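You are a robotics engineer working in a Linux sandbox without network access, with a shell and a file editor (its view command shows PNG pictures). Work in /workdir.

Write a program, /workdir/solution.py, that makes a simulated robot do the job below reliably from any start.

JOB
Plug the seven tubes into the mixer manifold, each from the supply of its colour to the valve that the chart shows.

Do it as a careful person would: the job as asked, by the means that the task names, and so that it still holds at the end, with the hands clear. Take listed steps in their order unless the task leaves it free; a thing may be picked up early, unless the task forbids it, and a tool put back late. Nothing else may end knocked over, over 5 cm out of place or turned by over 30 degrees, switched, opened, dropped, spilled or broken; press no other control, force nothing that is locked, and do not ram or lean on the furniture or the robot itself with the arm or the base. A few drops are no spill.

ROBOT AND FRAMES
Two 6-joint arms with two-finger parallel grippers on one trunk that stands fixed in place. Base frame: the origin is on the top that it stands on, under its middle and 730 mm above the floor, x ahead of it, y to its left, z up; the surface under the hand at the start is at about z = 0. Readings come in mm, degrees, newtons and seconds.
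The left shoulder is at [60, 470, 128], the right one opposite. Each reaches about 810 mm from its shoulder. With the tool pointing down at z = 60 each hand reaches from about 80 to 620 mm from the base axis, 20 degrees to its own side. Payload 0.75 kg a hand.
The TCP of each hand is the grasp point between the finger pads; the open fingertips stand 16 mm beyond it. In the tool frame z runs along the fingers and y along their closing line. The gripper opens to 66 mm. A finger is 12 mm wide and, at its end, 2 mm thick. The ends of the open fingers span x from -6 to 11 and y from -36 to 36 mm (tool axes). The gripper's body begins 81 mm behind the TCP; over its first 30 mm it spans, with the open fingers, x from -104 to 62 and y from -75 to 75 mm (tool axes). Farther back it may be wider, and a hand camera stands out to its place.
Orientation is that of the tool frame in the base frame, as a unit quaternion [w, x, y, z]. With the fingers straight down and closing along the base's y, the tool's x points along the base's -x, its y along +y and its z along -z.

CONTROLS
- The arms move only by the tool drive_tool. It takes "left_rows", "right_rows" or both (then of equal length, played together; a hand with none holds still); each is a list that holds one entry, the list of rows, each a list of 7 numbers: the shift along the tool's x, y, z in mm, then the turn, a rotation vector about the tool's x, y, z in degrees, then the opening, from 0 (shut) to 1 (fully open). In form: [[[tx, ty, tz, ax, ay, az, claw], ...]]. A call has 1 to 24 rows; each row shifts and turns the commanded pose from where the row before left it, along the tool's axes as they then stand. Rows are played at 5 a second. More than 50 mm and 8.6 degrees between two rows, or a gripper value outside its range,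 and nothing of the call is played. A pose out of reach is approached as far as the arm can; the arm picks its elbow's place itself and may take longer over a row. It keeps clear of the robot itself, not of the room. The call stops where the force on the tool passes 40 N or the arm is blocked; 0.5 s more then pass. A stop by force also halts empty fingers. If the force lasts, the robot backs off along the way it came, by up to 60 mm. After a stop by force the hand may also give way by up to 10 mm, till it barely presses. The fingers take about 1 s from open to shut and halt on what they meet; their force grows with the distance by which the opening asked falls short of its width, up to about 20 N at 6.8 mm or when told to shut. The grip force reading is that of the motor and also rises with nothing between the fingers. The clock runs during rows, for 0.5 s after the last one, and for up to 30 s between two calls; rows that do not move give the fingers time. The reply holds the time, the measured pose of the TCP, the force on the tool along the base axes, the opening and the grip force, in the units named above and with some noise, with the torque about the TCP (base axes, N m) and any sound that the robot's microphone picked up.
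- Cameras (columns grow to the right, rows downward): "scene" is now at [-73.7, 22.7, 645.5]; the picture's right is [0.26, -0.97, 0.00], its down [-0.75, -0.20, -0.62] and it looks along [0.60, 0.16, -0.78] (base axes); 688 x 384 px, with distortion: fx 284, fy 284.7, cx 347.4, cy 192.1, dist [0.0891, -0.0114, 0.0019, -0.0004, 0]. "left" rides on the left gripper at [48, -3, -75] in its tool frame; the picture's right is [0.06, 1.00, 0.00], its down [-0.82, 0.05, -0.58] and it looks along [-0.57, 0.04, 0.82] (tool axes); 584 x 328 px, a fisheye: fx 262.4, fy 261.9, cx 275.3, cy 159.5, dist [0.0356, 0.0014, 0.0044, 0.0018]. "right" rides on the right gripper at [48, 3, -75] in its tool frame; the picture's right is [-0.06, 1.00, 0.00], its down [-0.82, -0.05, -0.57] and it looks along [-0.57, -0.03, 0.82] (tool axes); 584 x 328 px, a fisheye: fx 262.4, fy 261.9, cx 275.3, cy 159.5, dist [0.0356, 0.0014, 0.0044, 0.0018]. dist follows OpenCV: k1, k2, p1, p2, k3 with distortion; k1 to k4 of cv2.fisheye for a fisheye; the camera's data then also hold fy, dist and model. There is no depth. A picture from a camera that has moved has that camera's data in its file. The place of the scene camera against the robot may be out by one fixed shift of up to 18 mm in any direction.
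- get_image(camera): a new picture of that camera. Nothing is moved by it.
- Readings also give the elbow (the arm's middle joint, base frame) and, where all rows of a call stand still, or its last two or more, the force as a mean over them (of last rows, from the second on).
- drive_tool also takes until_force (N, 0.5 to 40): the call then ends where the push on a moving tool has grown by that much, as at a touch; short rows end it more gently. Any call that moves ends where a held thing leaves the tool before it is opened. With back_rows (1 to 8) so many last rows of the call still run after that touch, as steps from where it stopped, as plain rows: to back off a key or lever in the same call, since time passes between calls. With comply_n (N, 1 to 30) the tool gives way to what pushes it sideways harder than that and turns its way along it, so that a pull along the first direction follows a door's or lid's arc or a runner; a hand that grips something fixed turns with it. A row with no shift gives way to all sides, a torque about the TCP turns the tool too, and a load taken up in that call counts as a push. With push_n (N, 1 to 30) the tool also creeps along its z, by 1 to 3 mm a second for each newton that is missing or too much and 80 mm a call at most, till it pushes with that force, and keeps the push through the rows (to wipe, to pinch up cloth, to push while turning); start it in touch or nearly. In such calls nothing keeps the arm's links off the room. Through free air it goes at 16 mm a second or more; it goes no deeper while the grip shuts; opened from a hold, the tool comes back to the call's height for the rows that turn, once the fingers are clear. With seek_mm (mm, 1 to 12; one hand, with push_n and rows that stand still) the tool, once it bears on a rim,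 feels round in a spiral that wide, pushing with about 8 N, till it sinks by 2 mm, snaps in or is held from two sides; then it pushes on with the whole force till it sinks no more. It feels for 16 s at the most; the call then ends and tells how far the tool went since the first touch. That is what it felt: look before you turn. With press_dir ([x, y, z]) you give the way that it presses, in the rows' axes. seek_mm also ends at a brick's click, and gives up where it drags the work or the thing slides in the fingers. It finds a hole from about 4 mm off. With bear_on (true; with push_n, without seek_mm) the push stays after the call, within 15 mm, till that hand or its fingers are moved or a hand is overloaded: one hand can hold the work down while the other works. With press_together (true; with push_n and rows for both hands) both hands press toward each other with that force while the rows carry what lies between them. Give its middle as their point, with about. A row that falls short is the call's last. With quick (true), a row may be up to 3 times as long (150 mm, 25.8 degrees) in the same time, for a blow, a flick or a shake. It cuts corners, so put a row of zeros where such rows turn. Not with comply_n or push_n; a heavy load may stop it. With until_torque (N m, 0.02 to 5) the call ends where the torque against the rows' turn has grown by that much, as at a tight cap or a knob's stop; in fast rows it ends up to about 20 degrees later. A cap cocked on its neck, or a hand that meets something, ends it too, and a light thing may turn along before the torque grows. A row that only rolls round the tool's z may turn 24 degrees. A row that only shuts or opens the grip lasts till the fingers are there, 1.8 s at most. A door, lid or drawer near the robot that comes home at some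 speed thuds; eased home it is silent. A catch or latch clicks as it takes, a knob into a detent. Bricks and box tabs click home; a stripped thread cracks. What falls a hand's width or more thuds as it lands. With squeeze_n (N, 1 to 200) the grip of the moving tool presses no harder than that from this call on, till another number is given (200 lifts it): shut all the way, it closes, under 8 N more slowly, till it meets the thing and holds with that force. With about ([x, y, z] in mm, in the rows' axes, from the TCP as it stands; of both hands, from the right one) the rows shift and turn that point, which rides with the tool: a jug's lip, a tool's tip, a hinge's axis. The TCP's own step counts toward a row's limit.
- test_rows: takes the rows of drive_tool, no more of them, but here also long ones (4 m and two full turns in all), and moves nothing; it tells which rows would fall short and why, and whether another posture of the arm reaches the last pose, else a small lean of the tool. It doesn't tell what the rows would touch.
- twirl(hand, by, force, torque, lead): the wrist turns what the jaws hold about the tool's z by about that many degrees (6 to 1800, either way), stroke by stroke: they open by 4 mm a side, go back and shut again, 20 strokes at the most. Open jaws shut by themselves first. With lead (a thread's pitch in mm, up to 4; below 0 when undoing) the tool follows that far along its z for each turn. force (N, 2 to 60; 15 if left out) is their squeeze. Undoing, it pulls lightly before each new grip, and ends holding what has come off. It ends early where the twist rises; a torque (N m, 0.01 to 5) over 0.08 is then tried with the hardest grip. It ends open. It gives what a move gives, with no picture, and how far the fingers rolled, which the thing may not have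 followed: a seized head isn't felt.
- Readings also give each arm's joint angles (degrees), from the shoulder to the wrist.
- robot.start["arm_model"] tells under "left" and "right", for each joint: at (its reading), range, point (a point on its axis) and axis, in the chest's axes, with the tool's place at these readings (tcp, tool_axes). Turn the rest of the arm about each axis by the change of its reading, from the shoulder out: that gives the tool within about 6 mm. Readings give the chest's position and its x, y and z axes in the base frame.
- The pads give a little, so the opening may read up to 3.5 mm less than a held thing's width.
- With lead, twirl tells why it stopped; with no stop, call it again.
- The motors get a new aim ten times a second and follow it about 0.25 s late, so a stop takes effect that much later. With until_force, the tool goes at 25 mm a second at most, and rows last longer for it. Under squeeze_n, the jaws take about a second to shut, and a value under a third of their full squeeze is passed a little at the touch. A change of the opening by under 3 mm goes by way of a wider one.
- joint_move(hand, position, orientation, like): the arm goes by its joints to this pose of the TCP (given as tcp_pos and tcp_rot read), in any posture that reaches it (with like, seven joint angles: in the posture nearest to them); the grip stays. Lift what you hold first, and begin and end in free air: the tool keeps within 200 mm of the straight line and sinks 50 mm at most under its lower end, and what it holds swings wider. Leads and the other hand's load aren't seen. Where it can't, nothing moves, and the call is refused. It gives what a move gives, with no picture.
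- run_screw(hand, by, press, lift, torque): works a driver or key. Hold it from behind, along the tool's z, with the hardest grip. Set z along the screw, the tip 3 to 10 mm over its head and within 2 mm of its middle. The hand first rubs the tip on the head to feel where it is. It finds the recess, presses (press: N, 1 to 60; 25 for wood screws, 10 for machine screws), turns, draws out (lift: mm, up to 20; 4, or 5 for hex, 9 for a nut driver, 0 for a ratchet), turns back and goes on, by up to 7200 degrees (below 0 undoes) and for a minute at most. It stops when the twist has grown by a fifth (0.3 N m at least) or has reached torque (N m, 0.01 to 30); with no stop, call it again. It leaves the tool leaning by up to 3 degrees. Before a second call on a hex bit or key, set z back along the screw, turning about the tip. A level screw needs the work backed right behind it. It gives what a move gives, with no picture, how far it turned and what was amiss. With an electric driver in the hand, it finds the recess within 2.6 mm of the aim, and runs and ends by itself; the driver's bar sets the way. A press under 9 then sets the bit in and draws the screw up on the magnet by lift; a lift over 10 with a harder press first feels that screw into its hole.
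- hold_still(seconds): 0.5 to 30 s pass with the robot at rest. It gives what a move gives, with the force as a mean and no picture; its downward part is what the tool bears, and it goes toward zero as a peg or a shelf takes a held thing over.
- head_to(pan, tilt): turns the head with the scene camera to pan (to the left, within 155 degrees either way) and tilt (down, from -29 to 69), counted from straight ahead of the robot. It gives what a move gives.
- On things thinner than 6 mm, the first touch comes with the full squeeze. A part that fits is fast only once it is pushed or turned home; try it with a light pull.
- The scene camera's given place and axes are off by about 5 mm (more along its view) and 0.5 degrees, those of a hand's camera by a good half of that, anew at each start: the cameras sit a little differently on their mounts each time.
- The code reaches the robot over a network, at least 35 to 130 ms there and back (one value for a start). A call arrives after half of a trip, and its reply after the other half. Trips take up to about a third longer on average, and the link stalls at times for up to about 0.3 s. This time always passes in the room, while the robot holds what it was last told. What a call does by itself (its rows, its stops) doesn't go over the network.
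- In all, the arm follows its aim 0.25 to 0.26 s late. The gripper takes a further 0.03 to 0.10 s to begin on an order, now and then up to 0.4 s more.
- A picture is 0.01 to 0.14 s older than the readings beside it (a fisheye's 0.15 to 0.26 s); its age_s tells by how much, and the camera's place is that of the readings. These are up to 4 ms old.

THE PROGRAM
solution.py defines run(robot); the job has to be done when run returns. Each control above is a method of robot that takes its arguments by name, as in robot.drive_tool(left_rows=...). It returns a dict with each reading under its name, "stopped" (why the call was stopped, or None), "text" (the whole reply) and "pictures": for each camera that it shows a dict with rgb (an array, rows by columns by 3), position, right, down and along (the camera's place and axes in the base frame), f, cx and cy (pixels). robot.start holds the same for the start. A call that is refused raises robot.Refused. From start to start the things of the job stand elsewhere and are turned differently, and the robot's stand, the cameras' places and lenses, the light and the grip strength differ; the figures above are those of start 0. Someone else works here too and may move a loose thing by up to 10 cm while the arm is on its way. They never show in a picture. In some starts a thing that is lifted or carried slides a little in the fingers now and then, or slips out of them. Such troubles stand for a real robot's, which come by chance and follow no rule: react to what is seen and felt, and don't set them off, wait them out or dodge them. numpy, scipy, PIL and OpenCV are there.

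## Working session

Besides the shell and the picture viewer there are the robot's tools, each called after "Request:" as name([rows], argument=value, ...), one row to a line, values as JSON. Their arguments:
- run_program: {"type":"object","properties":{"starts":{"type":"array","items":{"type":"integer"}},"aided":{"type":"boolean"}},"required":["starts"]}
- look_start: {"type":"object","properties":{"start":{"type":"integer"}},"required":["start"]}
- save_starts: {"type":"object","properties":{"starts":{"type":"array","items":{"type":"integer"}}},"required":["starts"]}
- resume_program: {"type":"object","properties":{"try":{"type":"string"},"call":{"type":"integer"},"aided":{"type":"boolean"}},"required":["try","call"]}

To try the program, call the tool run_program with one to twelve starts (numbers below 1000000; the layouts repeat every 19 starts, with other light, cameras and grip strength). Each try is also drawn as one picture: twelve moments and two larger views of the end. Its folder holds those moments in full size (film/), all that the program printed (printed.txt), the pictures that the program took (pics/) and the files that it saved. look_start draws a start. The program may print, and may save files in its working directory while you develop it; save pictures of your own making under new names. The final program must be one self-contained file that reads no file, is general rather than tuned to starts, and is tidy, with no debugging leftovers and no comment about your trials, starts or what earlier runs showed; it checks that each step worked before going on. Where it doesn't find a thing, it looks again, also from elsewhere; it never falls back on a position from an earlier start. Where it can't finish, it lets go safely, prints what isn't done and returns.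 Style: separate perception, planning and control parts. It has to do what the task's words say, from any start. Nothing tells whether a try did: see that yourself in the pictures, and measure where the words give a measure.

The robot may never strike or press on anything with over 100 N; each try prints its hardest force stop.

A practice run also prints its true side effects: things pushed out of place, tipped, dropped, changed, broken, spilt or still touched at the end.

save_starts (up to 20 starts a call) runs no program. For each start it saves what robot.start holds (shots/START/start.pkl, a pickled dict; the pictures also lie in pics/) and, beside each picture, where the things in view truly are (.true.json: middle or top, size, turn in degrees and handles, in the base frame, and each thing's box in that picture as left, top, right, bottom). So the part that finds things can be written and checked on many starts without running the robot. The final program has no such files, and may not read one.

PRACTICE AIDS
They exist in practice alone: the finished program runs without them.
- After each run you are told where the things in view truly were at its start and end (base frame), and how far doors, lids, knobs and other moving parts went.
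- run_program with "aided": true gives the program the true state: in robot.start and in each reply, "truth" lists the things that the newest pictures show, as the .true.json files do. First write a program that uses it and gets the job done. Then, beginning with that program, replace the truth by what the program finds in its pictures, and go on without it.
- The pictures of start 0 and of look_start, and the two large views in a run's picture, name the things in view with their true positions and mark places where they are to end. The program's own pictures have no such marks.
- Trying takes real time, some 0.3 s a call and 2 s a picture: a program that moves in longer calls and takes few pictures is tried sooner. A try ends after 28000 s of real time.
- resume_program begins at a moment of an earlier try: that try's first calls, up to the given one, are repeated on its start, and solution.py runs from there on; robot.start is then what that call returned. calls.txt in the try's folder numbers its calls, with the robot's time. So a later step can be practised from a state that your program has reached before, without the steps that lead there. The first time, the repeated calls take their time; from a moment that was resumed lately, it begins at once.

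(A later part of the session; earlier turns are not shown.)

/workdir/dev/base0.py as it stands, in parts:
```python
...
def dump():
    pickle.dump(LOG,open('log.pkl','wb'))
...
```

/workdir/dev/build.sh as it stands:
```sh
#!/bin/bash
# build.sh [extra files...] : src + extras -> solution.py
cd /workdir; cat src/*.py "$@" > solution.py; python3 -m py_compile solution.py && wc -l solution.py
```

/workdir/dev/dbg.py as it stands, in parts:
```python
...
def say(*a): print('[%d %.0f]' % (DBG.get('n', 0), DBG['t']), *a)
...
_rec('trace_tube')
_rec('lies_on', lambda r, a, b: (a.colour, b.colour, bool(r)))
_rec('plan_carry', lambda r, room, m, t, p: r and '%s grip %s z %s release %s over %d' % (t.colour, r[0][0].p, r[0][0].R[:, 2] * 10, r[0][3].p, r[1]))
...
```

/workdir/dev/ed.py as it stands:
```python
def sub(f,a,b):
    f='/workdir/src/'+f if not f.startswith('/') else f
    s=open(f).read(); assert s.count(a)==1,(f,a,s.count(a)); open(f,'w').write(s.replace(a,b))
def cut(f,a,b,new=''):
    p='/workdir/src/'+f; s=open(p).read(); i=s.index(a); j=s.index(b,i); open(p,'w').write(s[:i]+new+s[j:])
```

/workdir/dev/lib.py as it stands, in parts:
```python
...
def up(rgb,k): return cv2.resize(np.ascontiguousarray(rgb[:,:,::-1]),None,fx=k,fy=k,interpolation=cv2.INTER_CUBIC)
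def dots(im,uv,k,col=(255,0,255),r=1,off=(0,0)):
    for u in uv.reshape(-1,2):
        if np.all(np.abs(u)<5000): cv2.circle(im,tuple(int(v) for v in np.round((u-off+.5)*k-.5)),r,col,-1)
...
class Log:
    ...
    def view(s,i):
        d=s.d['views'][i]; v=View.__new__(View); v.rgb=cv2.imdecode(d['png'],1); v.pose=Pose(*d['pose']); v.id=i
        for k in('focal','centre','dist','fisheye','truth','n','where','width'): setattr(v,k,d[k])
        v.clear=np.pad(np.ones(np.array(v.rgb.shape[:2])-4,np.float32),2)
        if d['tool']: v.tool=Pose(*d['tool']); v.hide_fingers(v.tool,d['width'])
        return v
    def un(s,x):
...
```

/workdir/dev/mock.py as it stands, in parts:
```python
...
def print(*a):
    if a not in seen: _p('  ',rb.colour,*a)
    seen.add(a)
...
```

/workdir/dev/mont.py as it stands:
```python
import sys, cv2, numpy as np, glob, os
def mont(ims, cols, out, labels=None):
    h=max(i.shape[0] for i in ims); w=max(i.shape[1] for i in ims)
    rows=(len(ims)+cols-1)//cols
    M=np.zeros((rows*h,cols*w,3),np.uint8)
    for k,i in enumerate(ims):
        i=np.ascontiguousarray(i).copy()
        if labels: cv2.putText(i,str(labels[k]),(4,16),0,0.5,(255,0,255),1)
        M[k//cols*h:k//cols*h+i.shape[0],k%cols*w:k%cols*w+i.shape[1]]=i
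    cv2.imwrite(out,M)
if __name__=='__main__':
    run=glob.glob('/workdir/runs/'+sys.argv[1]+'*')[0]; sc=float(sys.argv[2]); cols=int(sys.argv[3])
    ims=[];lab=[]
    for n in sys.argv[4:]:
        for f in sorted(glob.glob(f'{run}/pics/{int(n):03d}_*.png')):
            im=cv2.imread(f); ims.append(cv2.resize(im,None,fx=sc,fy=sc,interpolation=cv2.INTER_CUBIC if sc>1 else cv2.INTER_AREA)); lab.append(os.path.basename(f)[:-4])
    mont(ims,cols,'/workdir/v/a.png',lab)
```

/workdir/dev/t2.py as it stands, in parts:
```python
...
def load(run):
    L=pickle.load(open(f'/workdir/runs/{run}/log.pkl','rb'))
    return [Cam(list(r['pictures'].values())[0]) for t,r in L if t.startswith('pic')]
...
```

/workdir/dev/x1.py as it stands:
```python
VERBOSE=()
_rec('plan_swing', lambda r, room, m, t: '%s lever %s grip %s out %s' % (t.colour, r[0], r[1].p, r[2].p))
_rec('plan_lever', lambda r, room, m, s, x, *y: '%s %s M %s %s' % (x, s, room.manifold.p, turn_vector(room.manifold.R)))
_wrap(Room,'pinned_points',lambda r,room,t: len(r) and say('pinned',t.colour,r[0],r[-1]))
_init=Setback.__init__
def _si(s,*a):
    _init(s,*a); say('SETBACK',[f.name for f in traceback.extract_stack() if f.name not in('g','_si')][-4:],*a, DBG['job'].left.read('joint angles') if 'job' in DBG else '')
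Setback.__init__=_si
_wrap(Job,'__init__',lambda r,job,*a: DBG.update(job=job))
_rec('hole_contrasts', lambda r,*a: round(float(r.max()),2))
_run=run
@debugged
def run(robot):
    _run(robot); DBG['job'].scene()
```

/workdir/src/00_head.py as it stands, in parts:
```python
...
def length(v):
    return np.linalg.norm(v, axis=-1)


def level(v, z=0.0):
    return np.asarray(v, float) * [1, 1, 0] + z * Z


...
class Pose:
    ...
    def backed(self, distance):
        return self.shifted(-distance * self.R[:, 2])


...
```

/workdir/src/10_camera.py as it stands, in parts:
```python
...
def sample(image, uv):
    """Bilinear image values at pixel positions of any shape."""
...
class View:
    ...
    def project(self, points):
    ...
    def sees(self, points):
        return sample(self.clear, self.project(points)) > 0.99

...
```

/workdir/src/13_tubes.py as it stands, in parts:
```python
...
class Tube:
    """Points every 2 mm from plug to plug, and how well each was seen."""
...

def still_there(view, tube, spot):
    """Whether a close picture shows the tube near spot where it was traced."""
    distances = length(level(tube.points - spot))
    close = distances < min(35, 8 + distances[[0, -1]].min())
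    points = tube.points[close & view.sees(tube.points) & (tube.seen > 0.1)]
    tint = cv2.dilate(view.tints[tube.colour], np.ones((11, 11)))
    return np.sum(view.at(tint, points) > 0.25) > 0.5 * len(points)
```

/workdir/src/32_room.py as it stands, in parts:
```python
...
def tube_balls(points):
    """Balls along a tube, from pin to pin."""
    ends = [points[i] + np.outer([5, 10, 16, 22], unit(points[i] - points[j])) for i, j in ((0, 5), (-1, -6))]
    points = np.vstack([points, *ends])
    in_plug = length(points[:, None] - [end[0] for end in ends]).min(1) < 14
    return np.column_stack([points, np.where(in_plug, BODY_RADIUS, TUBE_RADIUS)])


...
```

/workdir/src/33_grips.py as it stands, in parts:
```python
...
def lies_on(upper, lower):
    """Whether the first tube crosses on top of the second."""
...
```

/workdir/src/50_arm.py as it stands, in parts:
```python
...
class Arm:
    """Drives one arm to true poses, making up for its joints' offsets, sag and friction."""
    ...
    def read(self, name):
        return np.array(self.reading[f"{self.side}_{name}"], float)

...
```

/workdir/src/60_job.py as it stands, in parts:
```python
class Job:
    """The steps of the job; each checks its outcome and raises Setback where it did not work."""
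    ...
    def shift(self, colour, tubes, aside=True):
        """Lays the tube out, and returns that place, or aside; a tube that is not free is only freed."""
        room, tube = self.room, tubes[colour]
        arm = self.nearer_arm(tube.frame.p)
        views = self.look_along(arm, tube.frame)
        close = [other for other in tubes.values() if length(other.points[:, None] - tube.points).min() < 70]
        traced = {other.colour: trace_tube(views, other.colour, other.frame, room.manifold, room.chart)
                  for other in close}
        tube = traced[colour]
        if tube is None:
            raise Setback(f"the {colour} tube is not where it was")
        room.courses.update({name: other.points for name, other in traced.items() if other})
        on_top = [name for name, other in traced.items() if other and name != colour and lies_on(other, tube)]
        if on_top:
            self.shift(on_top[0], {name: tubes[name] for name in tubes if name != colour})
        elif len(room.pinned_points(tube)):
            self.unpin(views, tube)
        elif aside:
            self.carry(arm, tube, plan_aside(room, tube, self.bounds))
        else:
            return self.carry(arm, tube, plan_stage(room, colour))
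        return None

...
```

```bash
cd /workdir && grep -n -A22 "def lies_on" src/*.py | cut -d- -f3- ; cat > dev/t65.py <<'E'
exec(open('dev/lib.py').read())
R=[]
for d in sorted(glob.glob('runs/04[1-5]_*')+glob.glob('runs/05[1-3]_*')):
    if not os.path.exists(d+'/log.pkl'): continue
    L=Log(os.path.basename(d)); views=None
    for nm,n,a,r in L.d['calls']:
        if nm=='trace_tube' and len(a[0])==2: views=a[0]
        if nm=='lies_on':
            A,B=L.un(a[:2]); D=length(level(A.points)[:,None]-level(B.points))
            if D.min()<4:
                i,j=np.unravel_index(D.argmin(),D.shape); R.append((L.name,n,views,A.colour,A.points,A.seen,B.colour,B.points,B.seen,i,j,bool(r)))
pickle.dump(R,open('dev/cross.pkl','wb'))
for r in sorted(R,key=lambda r:(int(r[0][9:])%19,*sorted((r[3],r[6])))): print(int(r[0][9:])%19,r[0][:3],r[1],r[3],r[6],r[9],r[10],'z %.1f %.1f'%(r[4][r[9],2],r[7][r[10],2]),'seen %.2f %.2f'%(r[5][r[9]],r[8][r[10]]),r[11])
E
python3 dev/t65.py
```

```text
src/33_grips.py:165:def lies_on(upper, lower):
    """Whether the first tube crosses on top of the second."""
    a, b = tube_balls(upper.points), tube_balls(lower.points)
    overlap = a[:, None, 3] + b[:, 3] - 2 - length(a[:, None, :2] - b[:, :2])
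    i, j = np.nonzero(overlap > max(0, overlap.max() - 2))
    if not len(i):
        return False
    seen = [np.append(tube.seen, np.repeat(tube.seen[[0, -1]], 4)) for tube in (upper, lower)]
    return np.mean(np.clip(a[i, 2] - b[j, 2], -6, 6) / 12 + seen[0][i] - seen[1][j]) > 0


def plan_hanging_grip(room, model, colour, plug, supply):
    """The side from which the hand can best take a hanging plug; None if there is none."""
    pin, options = plug.R[:, 2], []
    for roll in range(-90, 91, 15):
        side = turn(pin, roll) @ (unit(level(plug.p - supply.p)) + Z)
        grip = Pose(plug.p, plug_axes(pin, side)) * AIR_GRIP
        tools = [grip.backed(back) for back in (0, 30, 70)]
        solid, loose = np.min(room.clearances(tools, hand_balls(PLUG_OPENING), [colour]), axis=1)
        margin = min(map(model.margin, tools))
        twist = angle_between(turn_onto(pin, -Z) @ plug_axes(pin, side)[:, 0], -X)
        if solid > 1 and loose > -6 and margin > 2 and model.joints(grip)[5] < 60:
            score = min(solid, 10) + 2 * min(loose, 8) + min(margin, 10) - 0.06 * twist - 0.08 * abs(roll)
1 041 41 yellow red 74 53 z 10.4 10.7 seen 0.01 0.78 False
1 041 66 yellow red 72 55 z 8.4 10.7 seen 0.01 0.79 False
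2 042 38 orange brown 19 61 z 3.0 25.6 seen 0.85 0.07 True
2 053 38 orange brown 18 62 z 3.0 25.7 seen 0.83 0.14 True
2 042 38 yellow brown 39 57 z 20.3 23.0 seen 0.09 0.27 False
2 053 38 yellow brown 41 58 z 19.6 23.9 seen 0.05 0.22 False
2 042 42 yellow orange 41 14 z 15.7 4.2 seen 0.92 0.53 True
2 053 42 yellow orange 42 13 z 13.4 4.4 seen 0.92 0.39 True
4 041 41 brown red 55 109 z 7.7 6.9 seen 0.02 0.98 False
4 041 384 brown yellow 65 54 z 3.0 5.0 seen 0.00 0.98 False
5 042 219 brown orange 49 43 z 11.2 10.5 seen 0.00 0.99 False
6 041 39 yellow red 80 95 z 8.2 5.0 seen 0.03 0.77 False
7 041 231 brown orange 100 68 z 12.8 7.4 seen 0.06 0.90 False
7 041 45 yellow brown 56 60 z 14.0 17.0 seen 0.38 0.08 True
8 042 207 green blue 16 16 z 7.0 3.0 seen 0.87 0.02 True
8 042 230 green blue 17 17 z 13.0 7.0 seen 0.84 0.01 True
8 042 207 white blue 95 61 z 10.8 10.2 seen 0.85 0.00 True
8 042 207 white blue 100 62 z 8.3 7.3 seen 0.18 0.01 True
8 042 250 white blue 100 61 z 11.0 7.4 seen 0.66 0.00 True
8 042 220 white blue 96 60 z 6.9 7.3 seen 0.43 0.00 True
8 042 215 white blue 98 60 z 3.2 8.0 seen 0.70 0.00 True
8 042 325 brown orange 99 49 z 7.0 5.0 seen 0.17 0.45 False
8 042 343 brown orange 97 48 z 7.0 5.0 seen 0.23 0.78 False
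8 042 389 brown orange 98 49 z 10.5 9.1 seen 0.51 0.13 True
8 042 358 brown orange 80 50 z 5.0 3.0 seen 0.22 0.36 False
8 042 330 brown orange 99 49 z 7.0 5.0 seen 0.32 0.52 False
11 041 214 brown orange 85 64 z 12.6 9.0 seen 0.00 1.00 False
11 041 41 yellow red 43 94 z 9.1 8.5 seen 0.00 0.82 False
12 041 153 white blue 69 86 z 9.0 13.0 seen 0.00 0.95 False
12 041 41 yellow red 14 89 z 11.2 14.2 seen 0.00 0.85 False
12 041 64 yellow red 14 85 z 14.8 15.0 seen 0.00 0.84 False
14 042 65 blue green 69 57 z 4.4 23.5 seen 0.42 0.91 False
14 042 66 blue green 68 58 z 17.1 22.6 seen 0.03 0.92 False
14 052 69 blue green 68 58 z 3.8 21.8 seen 0.33 0.93 False
14 052 66 blue green 66 59 z 10.1 21.8 seen 0.11 0.94 False
14 042 40 orange brown 39 109 z 3.0 19.1 seen 0.70 0.90 False
14 042 40 orange brown 40 110 z 3.0 18.1 seen 0.41 0.88 False
14 052 40 orange brown 41 111 z 3.0 14.4 seen 0.83 0.69 False
14 052 40 orange brown 41 111 z 3.4 18.8 seen 0.43 0.83 False
14 042 136 orange red 16 58 z 7.0 5.0 seen 0.98 0.01 True
14 042 140 orange red 16 57 z 5.0 4.9 seen 0.99 0.01 True
14 052 44 orange red 16 58 z 3.0 8.1 seen 0.98 0.01 True
14 042 354 yellow orange 33 18 z 9.6 8.7 seen 0.00 0.97 False
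15 041 41 brown red 41 64 z 8.7 6.9 seen 0.00 0.99 False
17 042 43 orange brown 59 68 z 9.0 9.0 seen 0.99 0.00 True
17 042 39 brown red 25 62 z 9.0 6.6 seen 0.48 0.04 True
17 042 72 brown red 25 63 z 10.2 9.3 seen 0.70 0.05 True
17 042 39 orange red 70 113 z 17.0 13.9 seen 0.94 0.06 True
18 042 41 yellow red 79 66 z 10.5 9.0 seen 0.00 0.75 False
```

```bash
cd /workdir && cat > dev/t66.py <<'E'
exec(open('dev/lib.py').read())
R=pickle.load(open('dev/cross.pkl','rb')); R.sort(key=lambda r:(int(r[0][9:])%19,*sorted((r[3],r[6]))))
def broken(view,tube,other):
    uv,others=view.project(tube.points),view.project(other.points)
    gaps=length(uv[:,None]-others).min(1); i=gaps.argmin()
    if gaps[i]>3 or not view.sees(tube.points[i]): return 0.0
    shades=sample(view.balanced,uv)
    nearby=np.argsort(np.abs(np.arange(len(uv))-i)+1e3*((gaps<8)|~view.sees(tube.points)))[:10]
    return length(shades[i]-np.median(shades[nearby],axis=0))
ims=[];lab=[];last=None;Ls={}
for r in R:
    L=Ls.setdefault(r[0],None) or Log(r[0]); Ls[r[0]]=L; V=L.un(r[2]); A=Tube(*r[3:6]);B=Tube(*r[6:9])
    vote=[broken(v,B,A)-broken(v,A,B) for v in V]; key=(int(r[0][9:])%19,r[3],r[6])
    print(*key,r[1],'dz %.0f'%(A.points[r[9],2]-B.points[r[10],2]),np.array(vote),r[11],end=' | ')
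    if key!=last:
        ims.append(np.hstack([up(cv2.getRectSubPix(v.rgb,(40,40),tuple(map(float,v.project((A.points[r[9]]+B.points[r[10]])/2)))),4) for v in V])); lab.append('%d %s %s'%key)
    last=key
mont(ims,4,'v/a.png',lab)
E
python3 dev/t66.py
```

```text
1 yellow red 41 dz -0 [-0.37 -0.36] False | 1 yellow red 66 dz -2 [-0.47 -0.54] False | 2 orange brown 38 dz -23 [-0.15 -0.61] True | 2 orange brown 38 dz -23 [-0.24 -0.58] True | 2 yellow brown 38 dz -3 [-0.98 -0.94] False | 2 yellow brown 38 dz -4 [-1.16 -0.92] False | 2 yellow orange 42 dz 11 [-0.98  0.56] True | 2 yellow orange 42 dz 9 [-0.51  0.67] True | 4 brown red 41 dz 1 [-0.19 -0.36] False | 4 brown yellow 384 dz -2 [-1.07 -1.16] False | 5 brown orange 219 dz 1 [-0.51 -0.71] False | 6 yellow red 39 dz 3 [-0.55 -0.42] False | 7 brown orange 231 dz 5 [0.34 0.44] False | 7 yellow brown 45 dz -3 [-0.83 -0.63] True | 8 green blue 207 dz 4 [0.39 0.55] True | 8 green blue 230 dz 6 [0.39 0.49] True | 8 white blue 207 dz 1 [1.33 1.25] True | 8 white blue 207 dz 1 [0.66 1.32] True | 8 white blue 250 dz 4 [0.89 1.25] True | 8 white blue 220 dz -0 [1.34 0.78] True | 8 white blue 215 dz -5 [1.01 0.98] True | 8 brown orange 325 dz 2 [0.33 0.3 ] False | 8 brown orange 343 dz 2 [0.56 0.55] False | 8 brown orange 389 dz 1 [0.5 0.4] True | 8 brown orange 358 dz 2 [0.37 0.26] False | 8 brown orange 330 dz 2 [0.43 0.42] False | 11 brown orange 214 dz 4 [-0.6  -0.84] False | 11 yellow red 41 dz 1 [-0.78 -0.23] False | 12 white blue 153 dz -4 [-0.71 -0.79] False | 12 yellow red 41 dz -3 [-0.28 -0.59] False | 12 yellow red 64 dz -0 [-0.56 -0.73] False | 14 blue green 65 dz -19 [-0.54 -0.6 ] False | 14 blue green 66 dz -5 [-0.62 -0.6 ] False | 14 blue green 69 dz -18 [-0.56 -0.53] False | 14 blue green 66 dz -12 [-0.42 -0.61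] False | 14 orange brown 40 dz -16 [-0.52 -0.79] False | 14 orange brown 40 dz -15 [-0.57 -0.73] False | 14 orange brown 40 dz -11 [-0.55 -0.71] False | 14 orange brown 40 dz -15 [-0.39 -0.73] False | 14 orange red 136 dz 2 [0.28 0.59] True | 14 orange red 140 dz 0 [0.31 0.61] True | 14 orange red 44 dz -5 [0.33 0.65] True | 14 yellow orange 354 dz 1 [-0.12 -0.24] False | 15 brown red 41 dz 2 [-0.33 -0.74] False | 17 orange brown 43 dz -0 [0.85 0.3 ] True | 17 brown red 39 dz 2 [0.43 0.4 ] True | 17 brown red 72 dz 1 [0.33 0.22] True | 17 orange red 39 dz 3 [0.45 0.25] True | 18 yellow red 41 dz 1 [-0.67 -0.36] False | 
```

View /workdir/v/a.png

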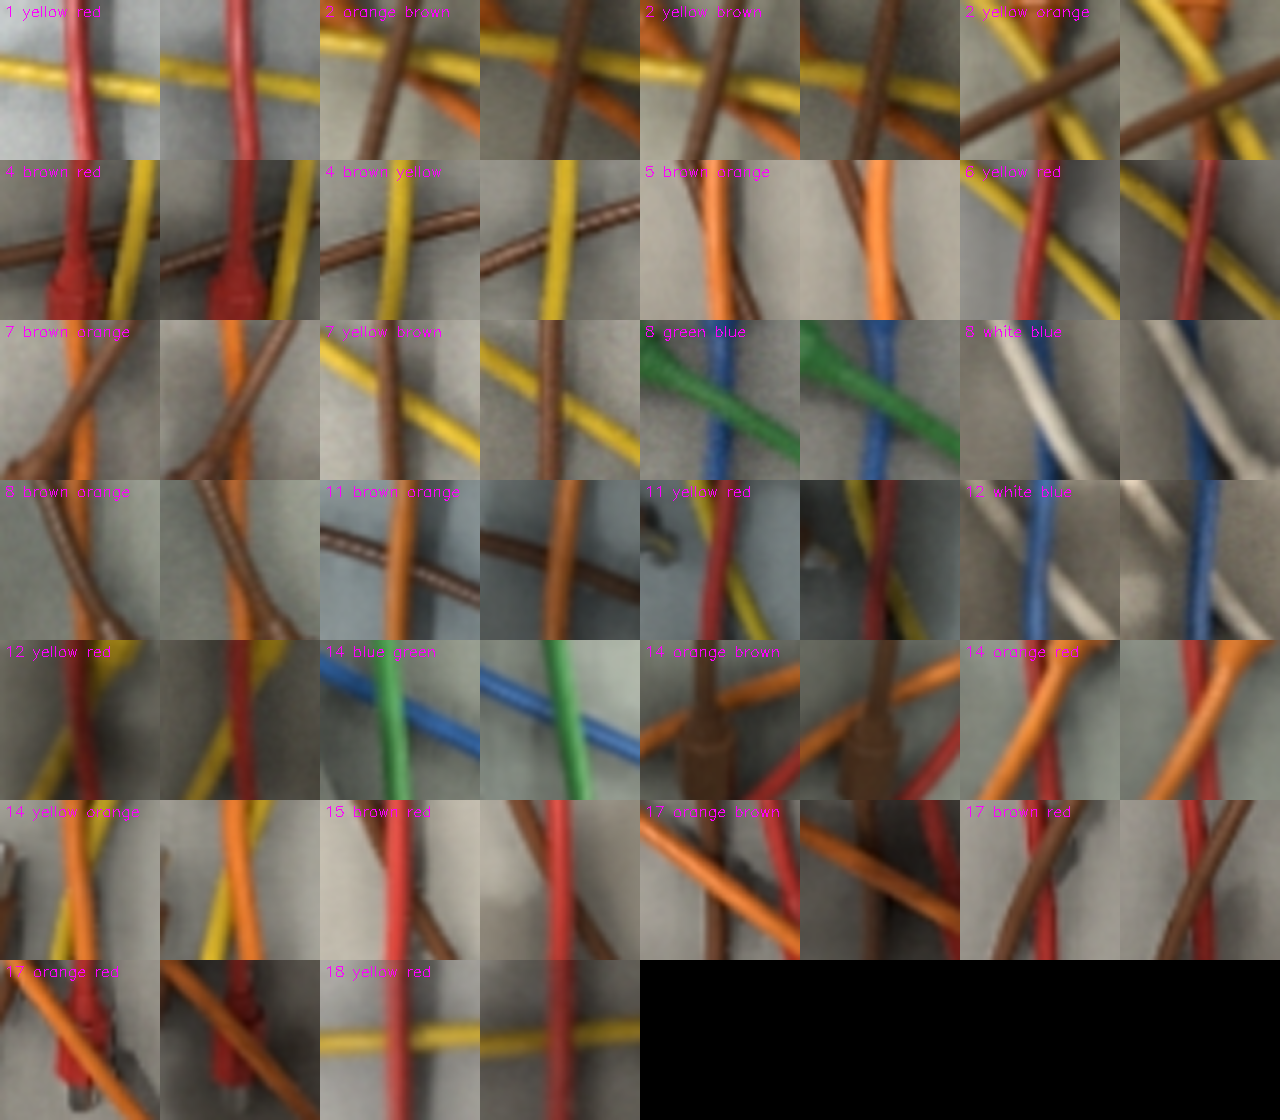

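```bash
cd /workdir && grep -n -A10 "def tube_balls" src/32_room.py; python3 - <<'E'
exec(open('dev/ed.py').read())
sub('13_tubes.py','''def still_there(''','''def colour_break(view, tube, other):
    """How far the picture departs from a tube's own colour where the other tube crosses it."""
    uv, seen = view.project(tube.points), view.sees(tube.points)
    gaps = length(uv[:, None] - view.project(other.points)).min(1)
    crossing = gaps.argmin()
    if gaps[crossing] > 3 or not seen[crossing]:
        return 0.0
    shades = sample(view.balanced, uv)
    nearby = np.argsort(np.abs(np.arange(len(uv)) - crossing) + 1e3 * ((gaps < 8) | ~seen))[:10]
    return length(shades[crossing] - np.median(shades[nearby], axis=0))


def still_there(''')
sub('33_grips.py','def lies_on(upper, lower):','def lies_on(upper, lower, views):')
sub('33_grips.py','''    return np.mean(np.clip(a[i, 2] - b[j, 2], -6, 6) / 12 + seen[0][i] - seen[1][j]) > 0
''','''    breaks = np.mean([colour_break(view, lower, upper) - colour_break(view, upper, lower) for view in views])
    return 5 * breaks + np.mean(np.clip(a[i, 2] - b[j, 2], -15, 15) / 12 + seen[0][i] - seen[1][j]) > 0
''')
sub('60_job.py','''        on_top = [name for name, other in traced.items() if other and name != colour and lies_on(other, tube)]
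''','''        on_top = [name for name, other in traced.items() if other and name != colour and lies_on(other, tube, views)]
''')
E
sed -i "s/_rec('lies_on', lambda r, a, b:/_rec('lies_on', lambda r, a, b, v:/" dev/dbg.py
cat > dev/t67.py <<'E'
exec(open('dev/lib.py').read())
ims=[];lab=[];keys=set()
for d in sorted(glob.glob('runs/04[1-5]_*')+glob.glob('runs/05[1-3]_*')):
    if not os.path.exists(d+'/log.pkl'): continue
    L=Log(os.path.basename(d)); views=None
    for nm,n,a,r in L.d['calls']:
        if nm=='trace_tube' and len(a[0])==2: views=a[0]
        if nm=='lies_on':
            A,B=L.un(a[:2]); D=length(level(A.points)[:,None]-level(B.points))
            p,q=tube_balls(A.points),tube_balls(B.points); O=p[:,None,3]+q[:,3]-2-length(p[:,None,:2]-q[:,:2])
            if O.max()<=0: continue
            V=L.un(views); new=lies_on(A,B,V); key=(int(L.name[9:])%19,A.colour,B.colour,bool(r),bool(new))
            if (D.min()>=4 or new!=r) and key not in keys:
                keys.add(key); i,j=np.unravel_index(O.argmax(),O.shape)
                ims.append(np.hstack([up(cv2.getRectSubPix(v.rgb,(53,53),tuple(map(float,v.project((p[i,:3]+q[j,:3])/2)))),3) for v in V])); lab.append('%d %s %s %s %s'%key)
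mont(ims,4,'v/a.png',lab)
E
python3 dev/t67.py
```

```text
19:def tube_balls(points):
20-    """Balls along a tube, from pin to pin."""
21-    ends = [points[i] + np.outer([5, 10, 16, 22], unit(points[i] - points[j])) for i, j in ((0, 5), (-1, -6))]
22-    points = np.vstack([points, *ends])
23-    in_plug = length(points[:, None] - [end[0] for end in ends]).min(1) < 14
24-    return np.column_stack([points, np.where(in_plug, BODY_RADIUS, TUBE_RADIUS)])
25-
26-
27-def drooping_balls(grip, overhang):
28-    """Balls in the tool frame along a tube that hangs from the fingers to both sides."""
29-    reach = np.linspace(-overhang, overhang, 13)[:, None]
```

View /workdir/v/a.png

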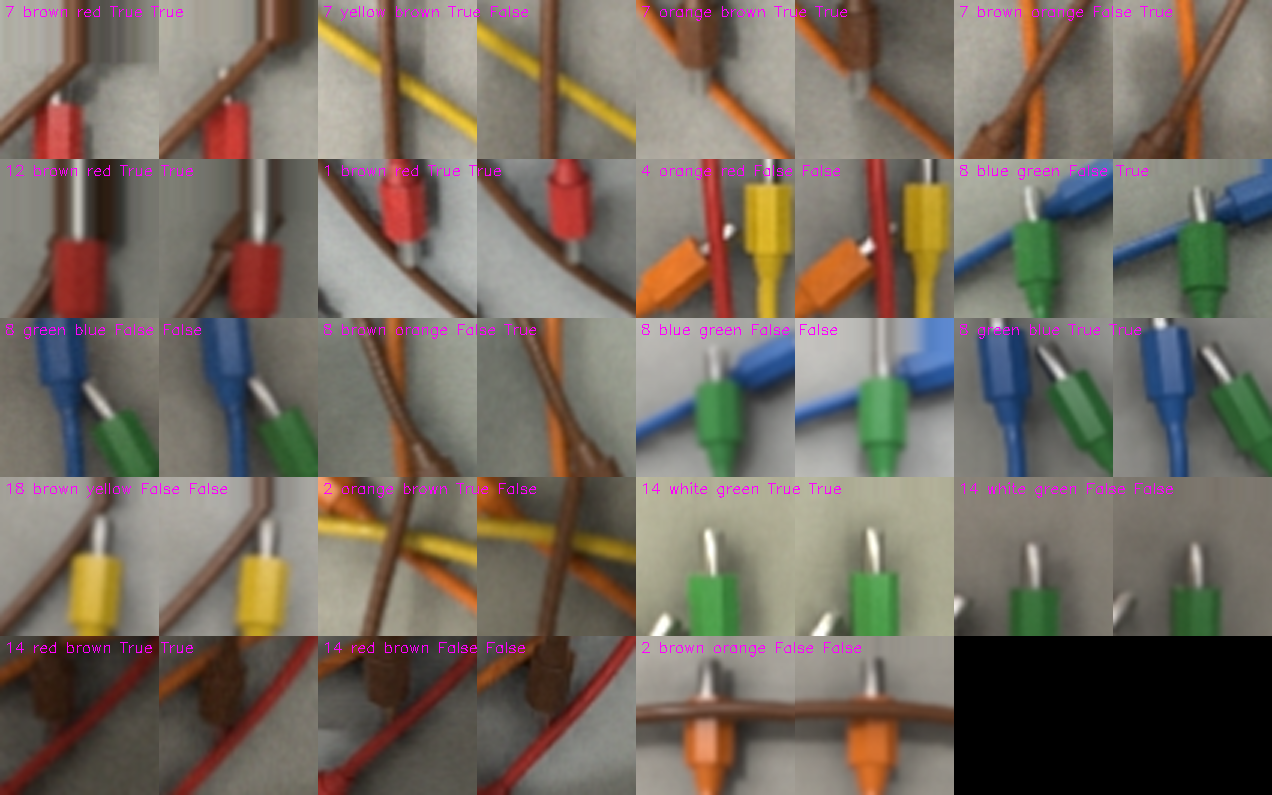

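```bash
cd /workdir && cat > dev/t68.py <<'E'
exec(open('dev/lib.py').read())
ims=[];lab=[];keys=set();C=[]
for d in sorted(glob.glob('runs/04[1-5]_*')+glob.glob('runs/05[1-3]_*')):
    if not os.path.exists(d+'/log.pkl'): continue
    L=Log(os.path.basename(d)); views=None
    for nm,n,a,r in L.d['calls']:
        if nm=='trace_tube' and len(a[0])==2: views=a[0]
        if nm=='lies_on':
            A,B=L.un(a[:2]); key=(int(L.name[9:])%19,A.colour,B.colour)
            if key in((8,'blue','green'),(2,'brown','orange')):
                V=L.un(views); print(L.name,key,np.array([(colour_break(v,B,A),colour_break(v,A,B)) for v in V]).ravel(),r,lies_on(A,B,V))
                if lies_on(A,B,V) or key[0]==2:
                  for v in V:
                    D=length(level(A.points)[:,None]-level(B.points)); c=np.round(v.project(B.points[D.min(0).argmin()])).astype(int)
                    im=up(cv2.getRectSubPix(v.rgb,(61,61),tuple(map(float,c))),4); dots(im,v.project(A.points),4,(255,0,255),1,c-30); dots(im,v.project(B.points),4,(0,0,0),1,c-30); ims.append(im); lab.append(L.name)
mont(ims[:8],4,'v/a.png',lab)
E
python3 dev/t68.py
```

```text
042_start103 (8, 'blue', 'green') [0. 0. 0. 0.] False True
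042_start122 (8, 'blue', 'green') [0. 0. 0. 0.] False False
042_start141 (8, 'blue', 'green') [0. 0. 0. 0.] False True
042_start160 (8, 'blue', 'green') [0. 0. 0. 0.] False True
042_start160 (8, 'blue', 'green') [0. 0. 0. 0.] False False
042_start179 (8, 'blue', 'green') [0. 0. 0. 0.] False True
042_start198 (8, 'blue', 'green') [0. 0. 0. 0.] False True
043_start103 (8, 'blue', 'green') [0. 0. 0. 0.] False True
043_start122 (8, 'blue', 'green') [0. 0. 0. 0.] False False
043_start122 (8, 'blue', 'green') [0. 0. 0. 0.] False False
043_start141 (8, 'blue', 'green') [0. 0. 0. 0.] False True
043_start160 (8, 'blue', 'green') [0. 0. 0. 0.] False True
043_start65 (8, 'blue', 'green') [0. 0. 0. 0.] False True
043_start84 (8, 'blue', 'green') [0. 0. 0. 0.] False False
043_start84 (8, 'blue', 'green') [0. 0. 0. 0.] False False
044_start122 (8, 'blue', 'green') [0. 0. 0. 0.] False False
044_start160 (8, 'blue', 'green') [0. 0. 0. 0.] False True
044_start27 (8, 'blue', 'green') [0. 0. 0. 0.] False False
044_start46 (8, 'blue', 'green') [0. 0. 0. 0.] False True
044_start84 (8, 'blue', 'green') [0. 0. 0. 0.] False True
045_start122 (8, 'blue', 'green') [0. 0. 0. 0.] False True
045_start160 (8, 'blue', 'green') [0. 0. 0. 0.] False False
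045_start27 (8, 'blue', 'green') [0. 0. 0. 0.] False True
045_start84 (8, 'blue', 'green') [0. 0. 0. 0.] False True
051_start122 (8, 'blue', 'green') [0. 0. 0. 0.] False True
051_start27 (8, 'blue', 'green') [0. 0. 0. 0.] False True
051_start4454 (8, 'blue', 'green') [0. 0. 0. 0.] False True
051_start84 (8, 'blue', 'green') [0. 0. 0. 0.] False True
052_start122 (8, 'blue', 'green') [0. 0. 0. 0.] False False
052_start4454 (8, 'blue', 'green') [0. 0. 0. 0.] False True
052_start84 (8, 'blue', 'green') [0. 0. 0. 0.] False True
053_start3042 (2, 'brown', 'orange') [0. 0. 0. 0.] False False
```

View /workdir/v/a.png

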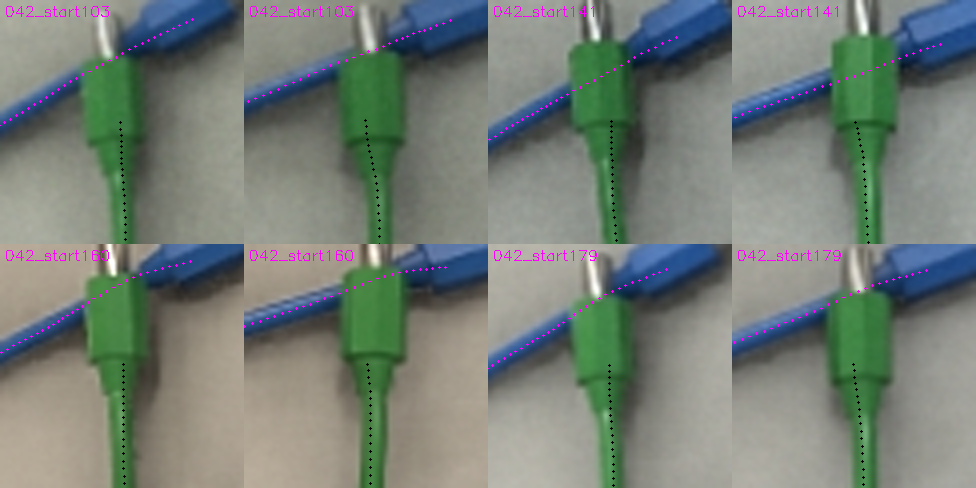

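```bash
cd /workdir && python3 - <<'E'
exec(open('dev/ed.py').read())
sub('33_grips.py','return 5 * breaks + np.mean(np.clip(a[i, 2] - b[j, 2], -15, 15)','return 4 * breaks + np.mean(np.clip(a[i, 2] - b[j, 2], -6, 6)')
E
sed -i 's/if (D.min()>=4 or new!=r) and key not in keys:/if new!=r and key not in keys:/; s/^mont(.*/print(lab)/' dev/t67.py; python3 dev/t67.py
cat > dev/x7.py <<'E'

# fault injection: the fingers let go for a moment in the middle of a move
FAULTS = {}
def _fault(arm, aims):
    names = [f.name for f in traceback.extract_stack()]
    if arm.width > 16 or len(aims) < 4 or 'gripping' in names: return None
    if 'insert' in names or 'take_plug' in names or 'take_tube' in names: return None
    kind = 'carry' if 'carry' in names and 'travel' in names else 'raise' if 'plug_supply' in names and 'carry' not in names else 'arch' if 'plug_valve' in names else None
    if kind and FAULTS.get(kind): return kind, FAULTS[kind].pop(0)
_play = Arm.play
def _faulty(arm, aims):
    f = _fault(arm, aims)
    if not f or not f[1]: return _play(arm, aims)
    k = min(max(1, int(f[1] * len(aims))), len(aims) - 1); say('FAULT', f)
    _play(arm, aims[:k]); keep = arm.opening
    arm.opening = arm.width + 10; _play(arm, [arm.aim] * 3)
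    _play(arm, [arm.aim.backed(25)] * 3); _play(arm, aims[k:]); arm.opening = keep
    return _play(arm, [arm.aim] * 3)
Arm.play = _faulty
_prep = Job.prepare
def _prepare(job):
    _prep(job); r = np.random.default_rng(int(abs(job.room.manifold.p[0]) * 1000))
    for kind in ('carry', 'raise', 'arch'): FAULTS[kind] = [round(float(r.uniform(0.3, 1) * (r.random() < 0.3)), 2) for _ in range(9)]
    say(FAULTS)
Job.prepare = _prepare
E
bash dev/build.sh dev/dbg.py dev/x1.py dev/x7.py; cp -r src keep/src_054
```

```text
['7 yellow brown True False', '7 brown orange False True', '8 brown orange False True', '2 orange brown True False', '2 yellow orange True False']
2011 solution.py
```

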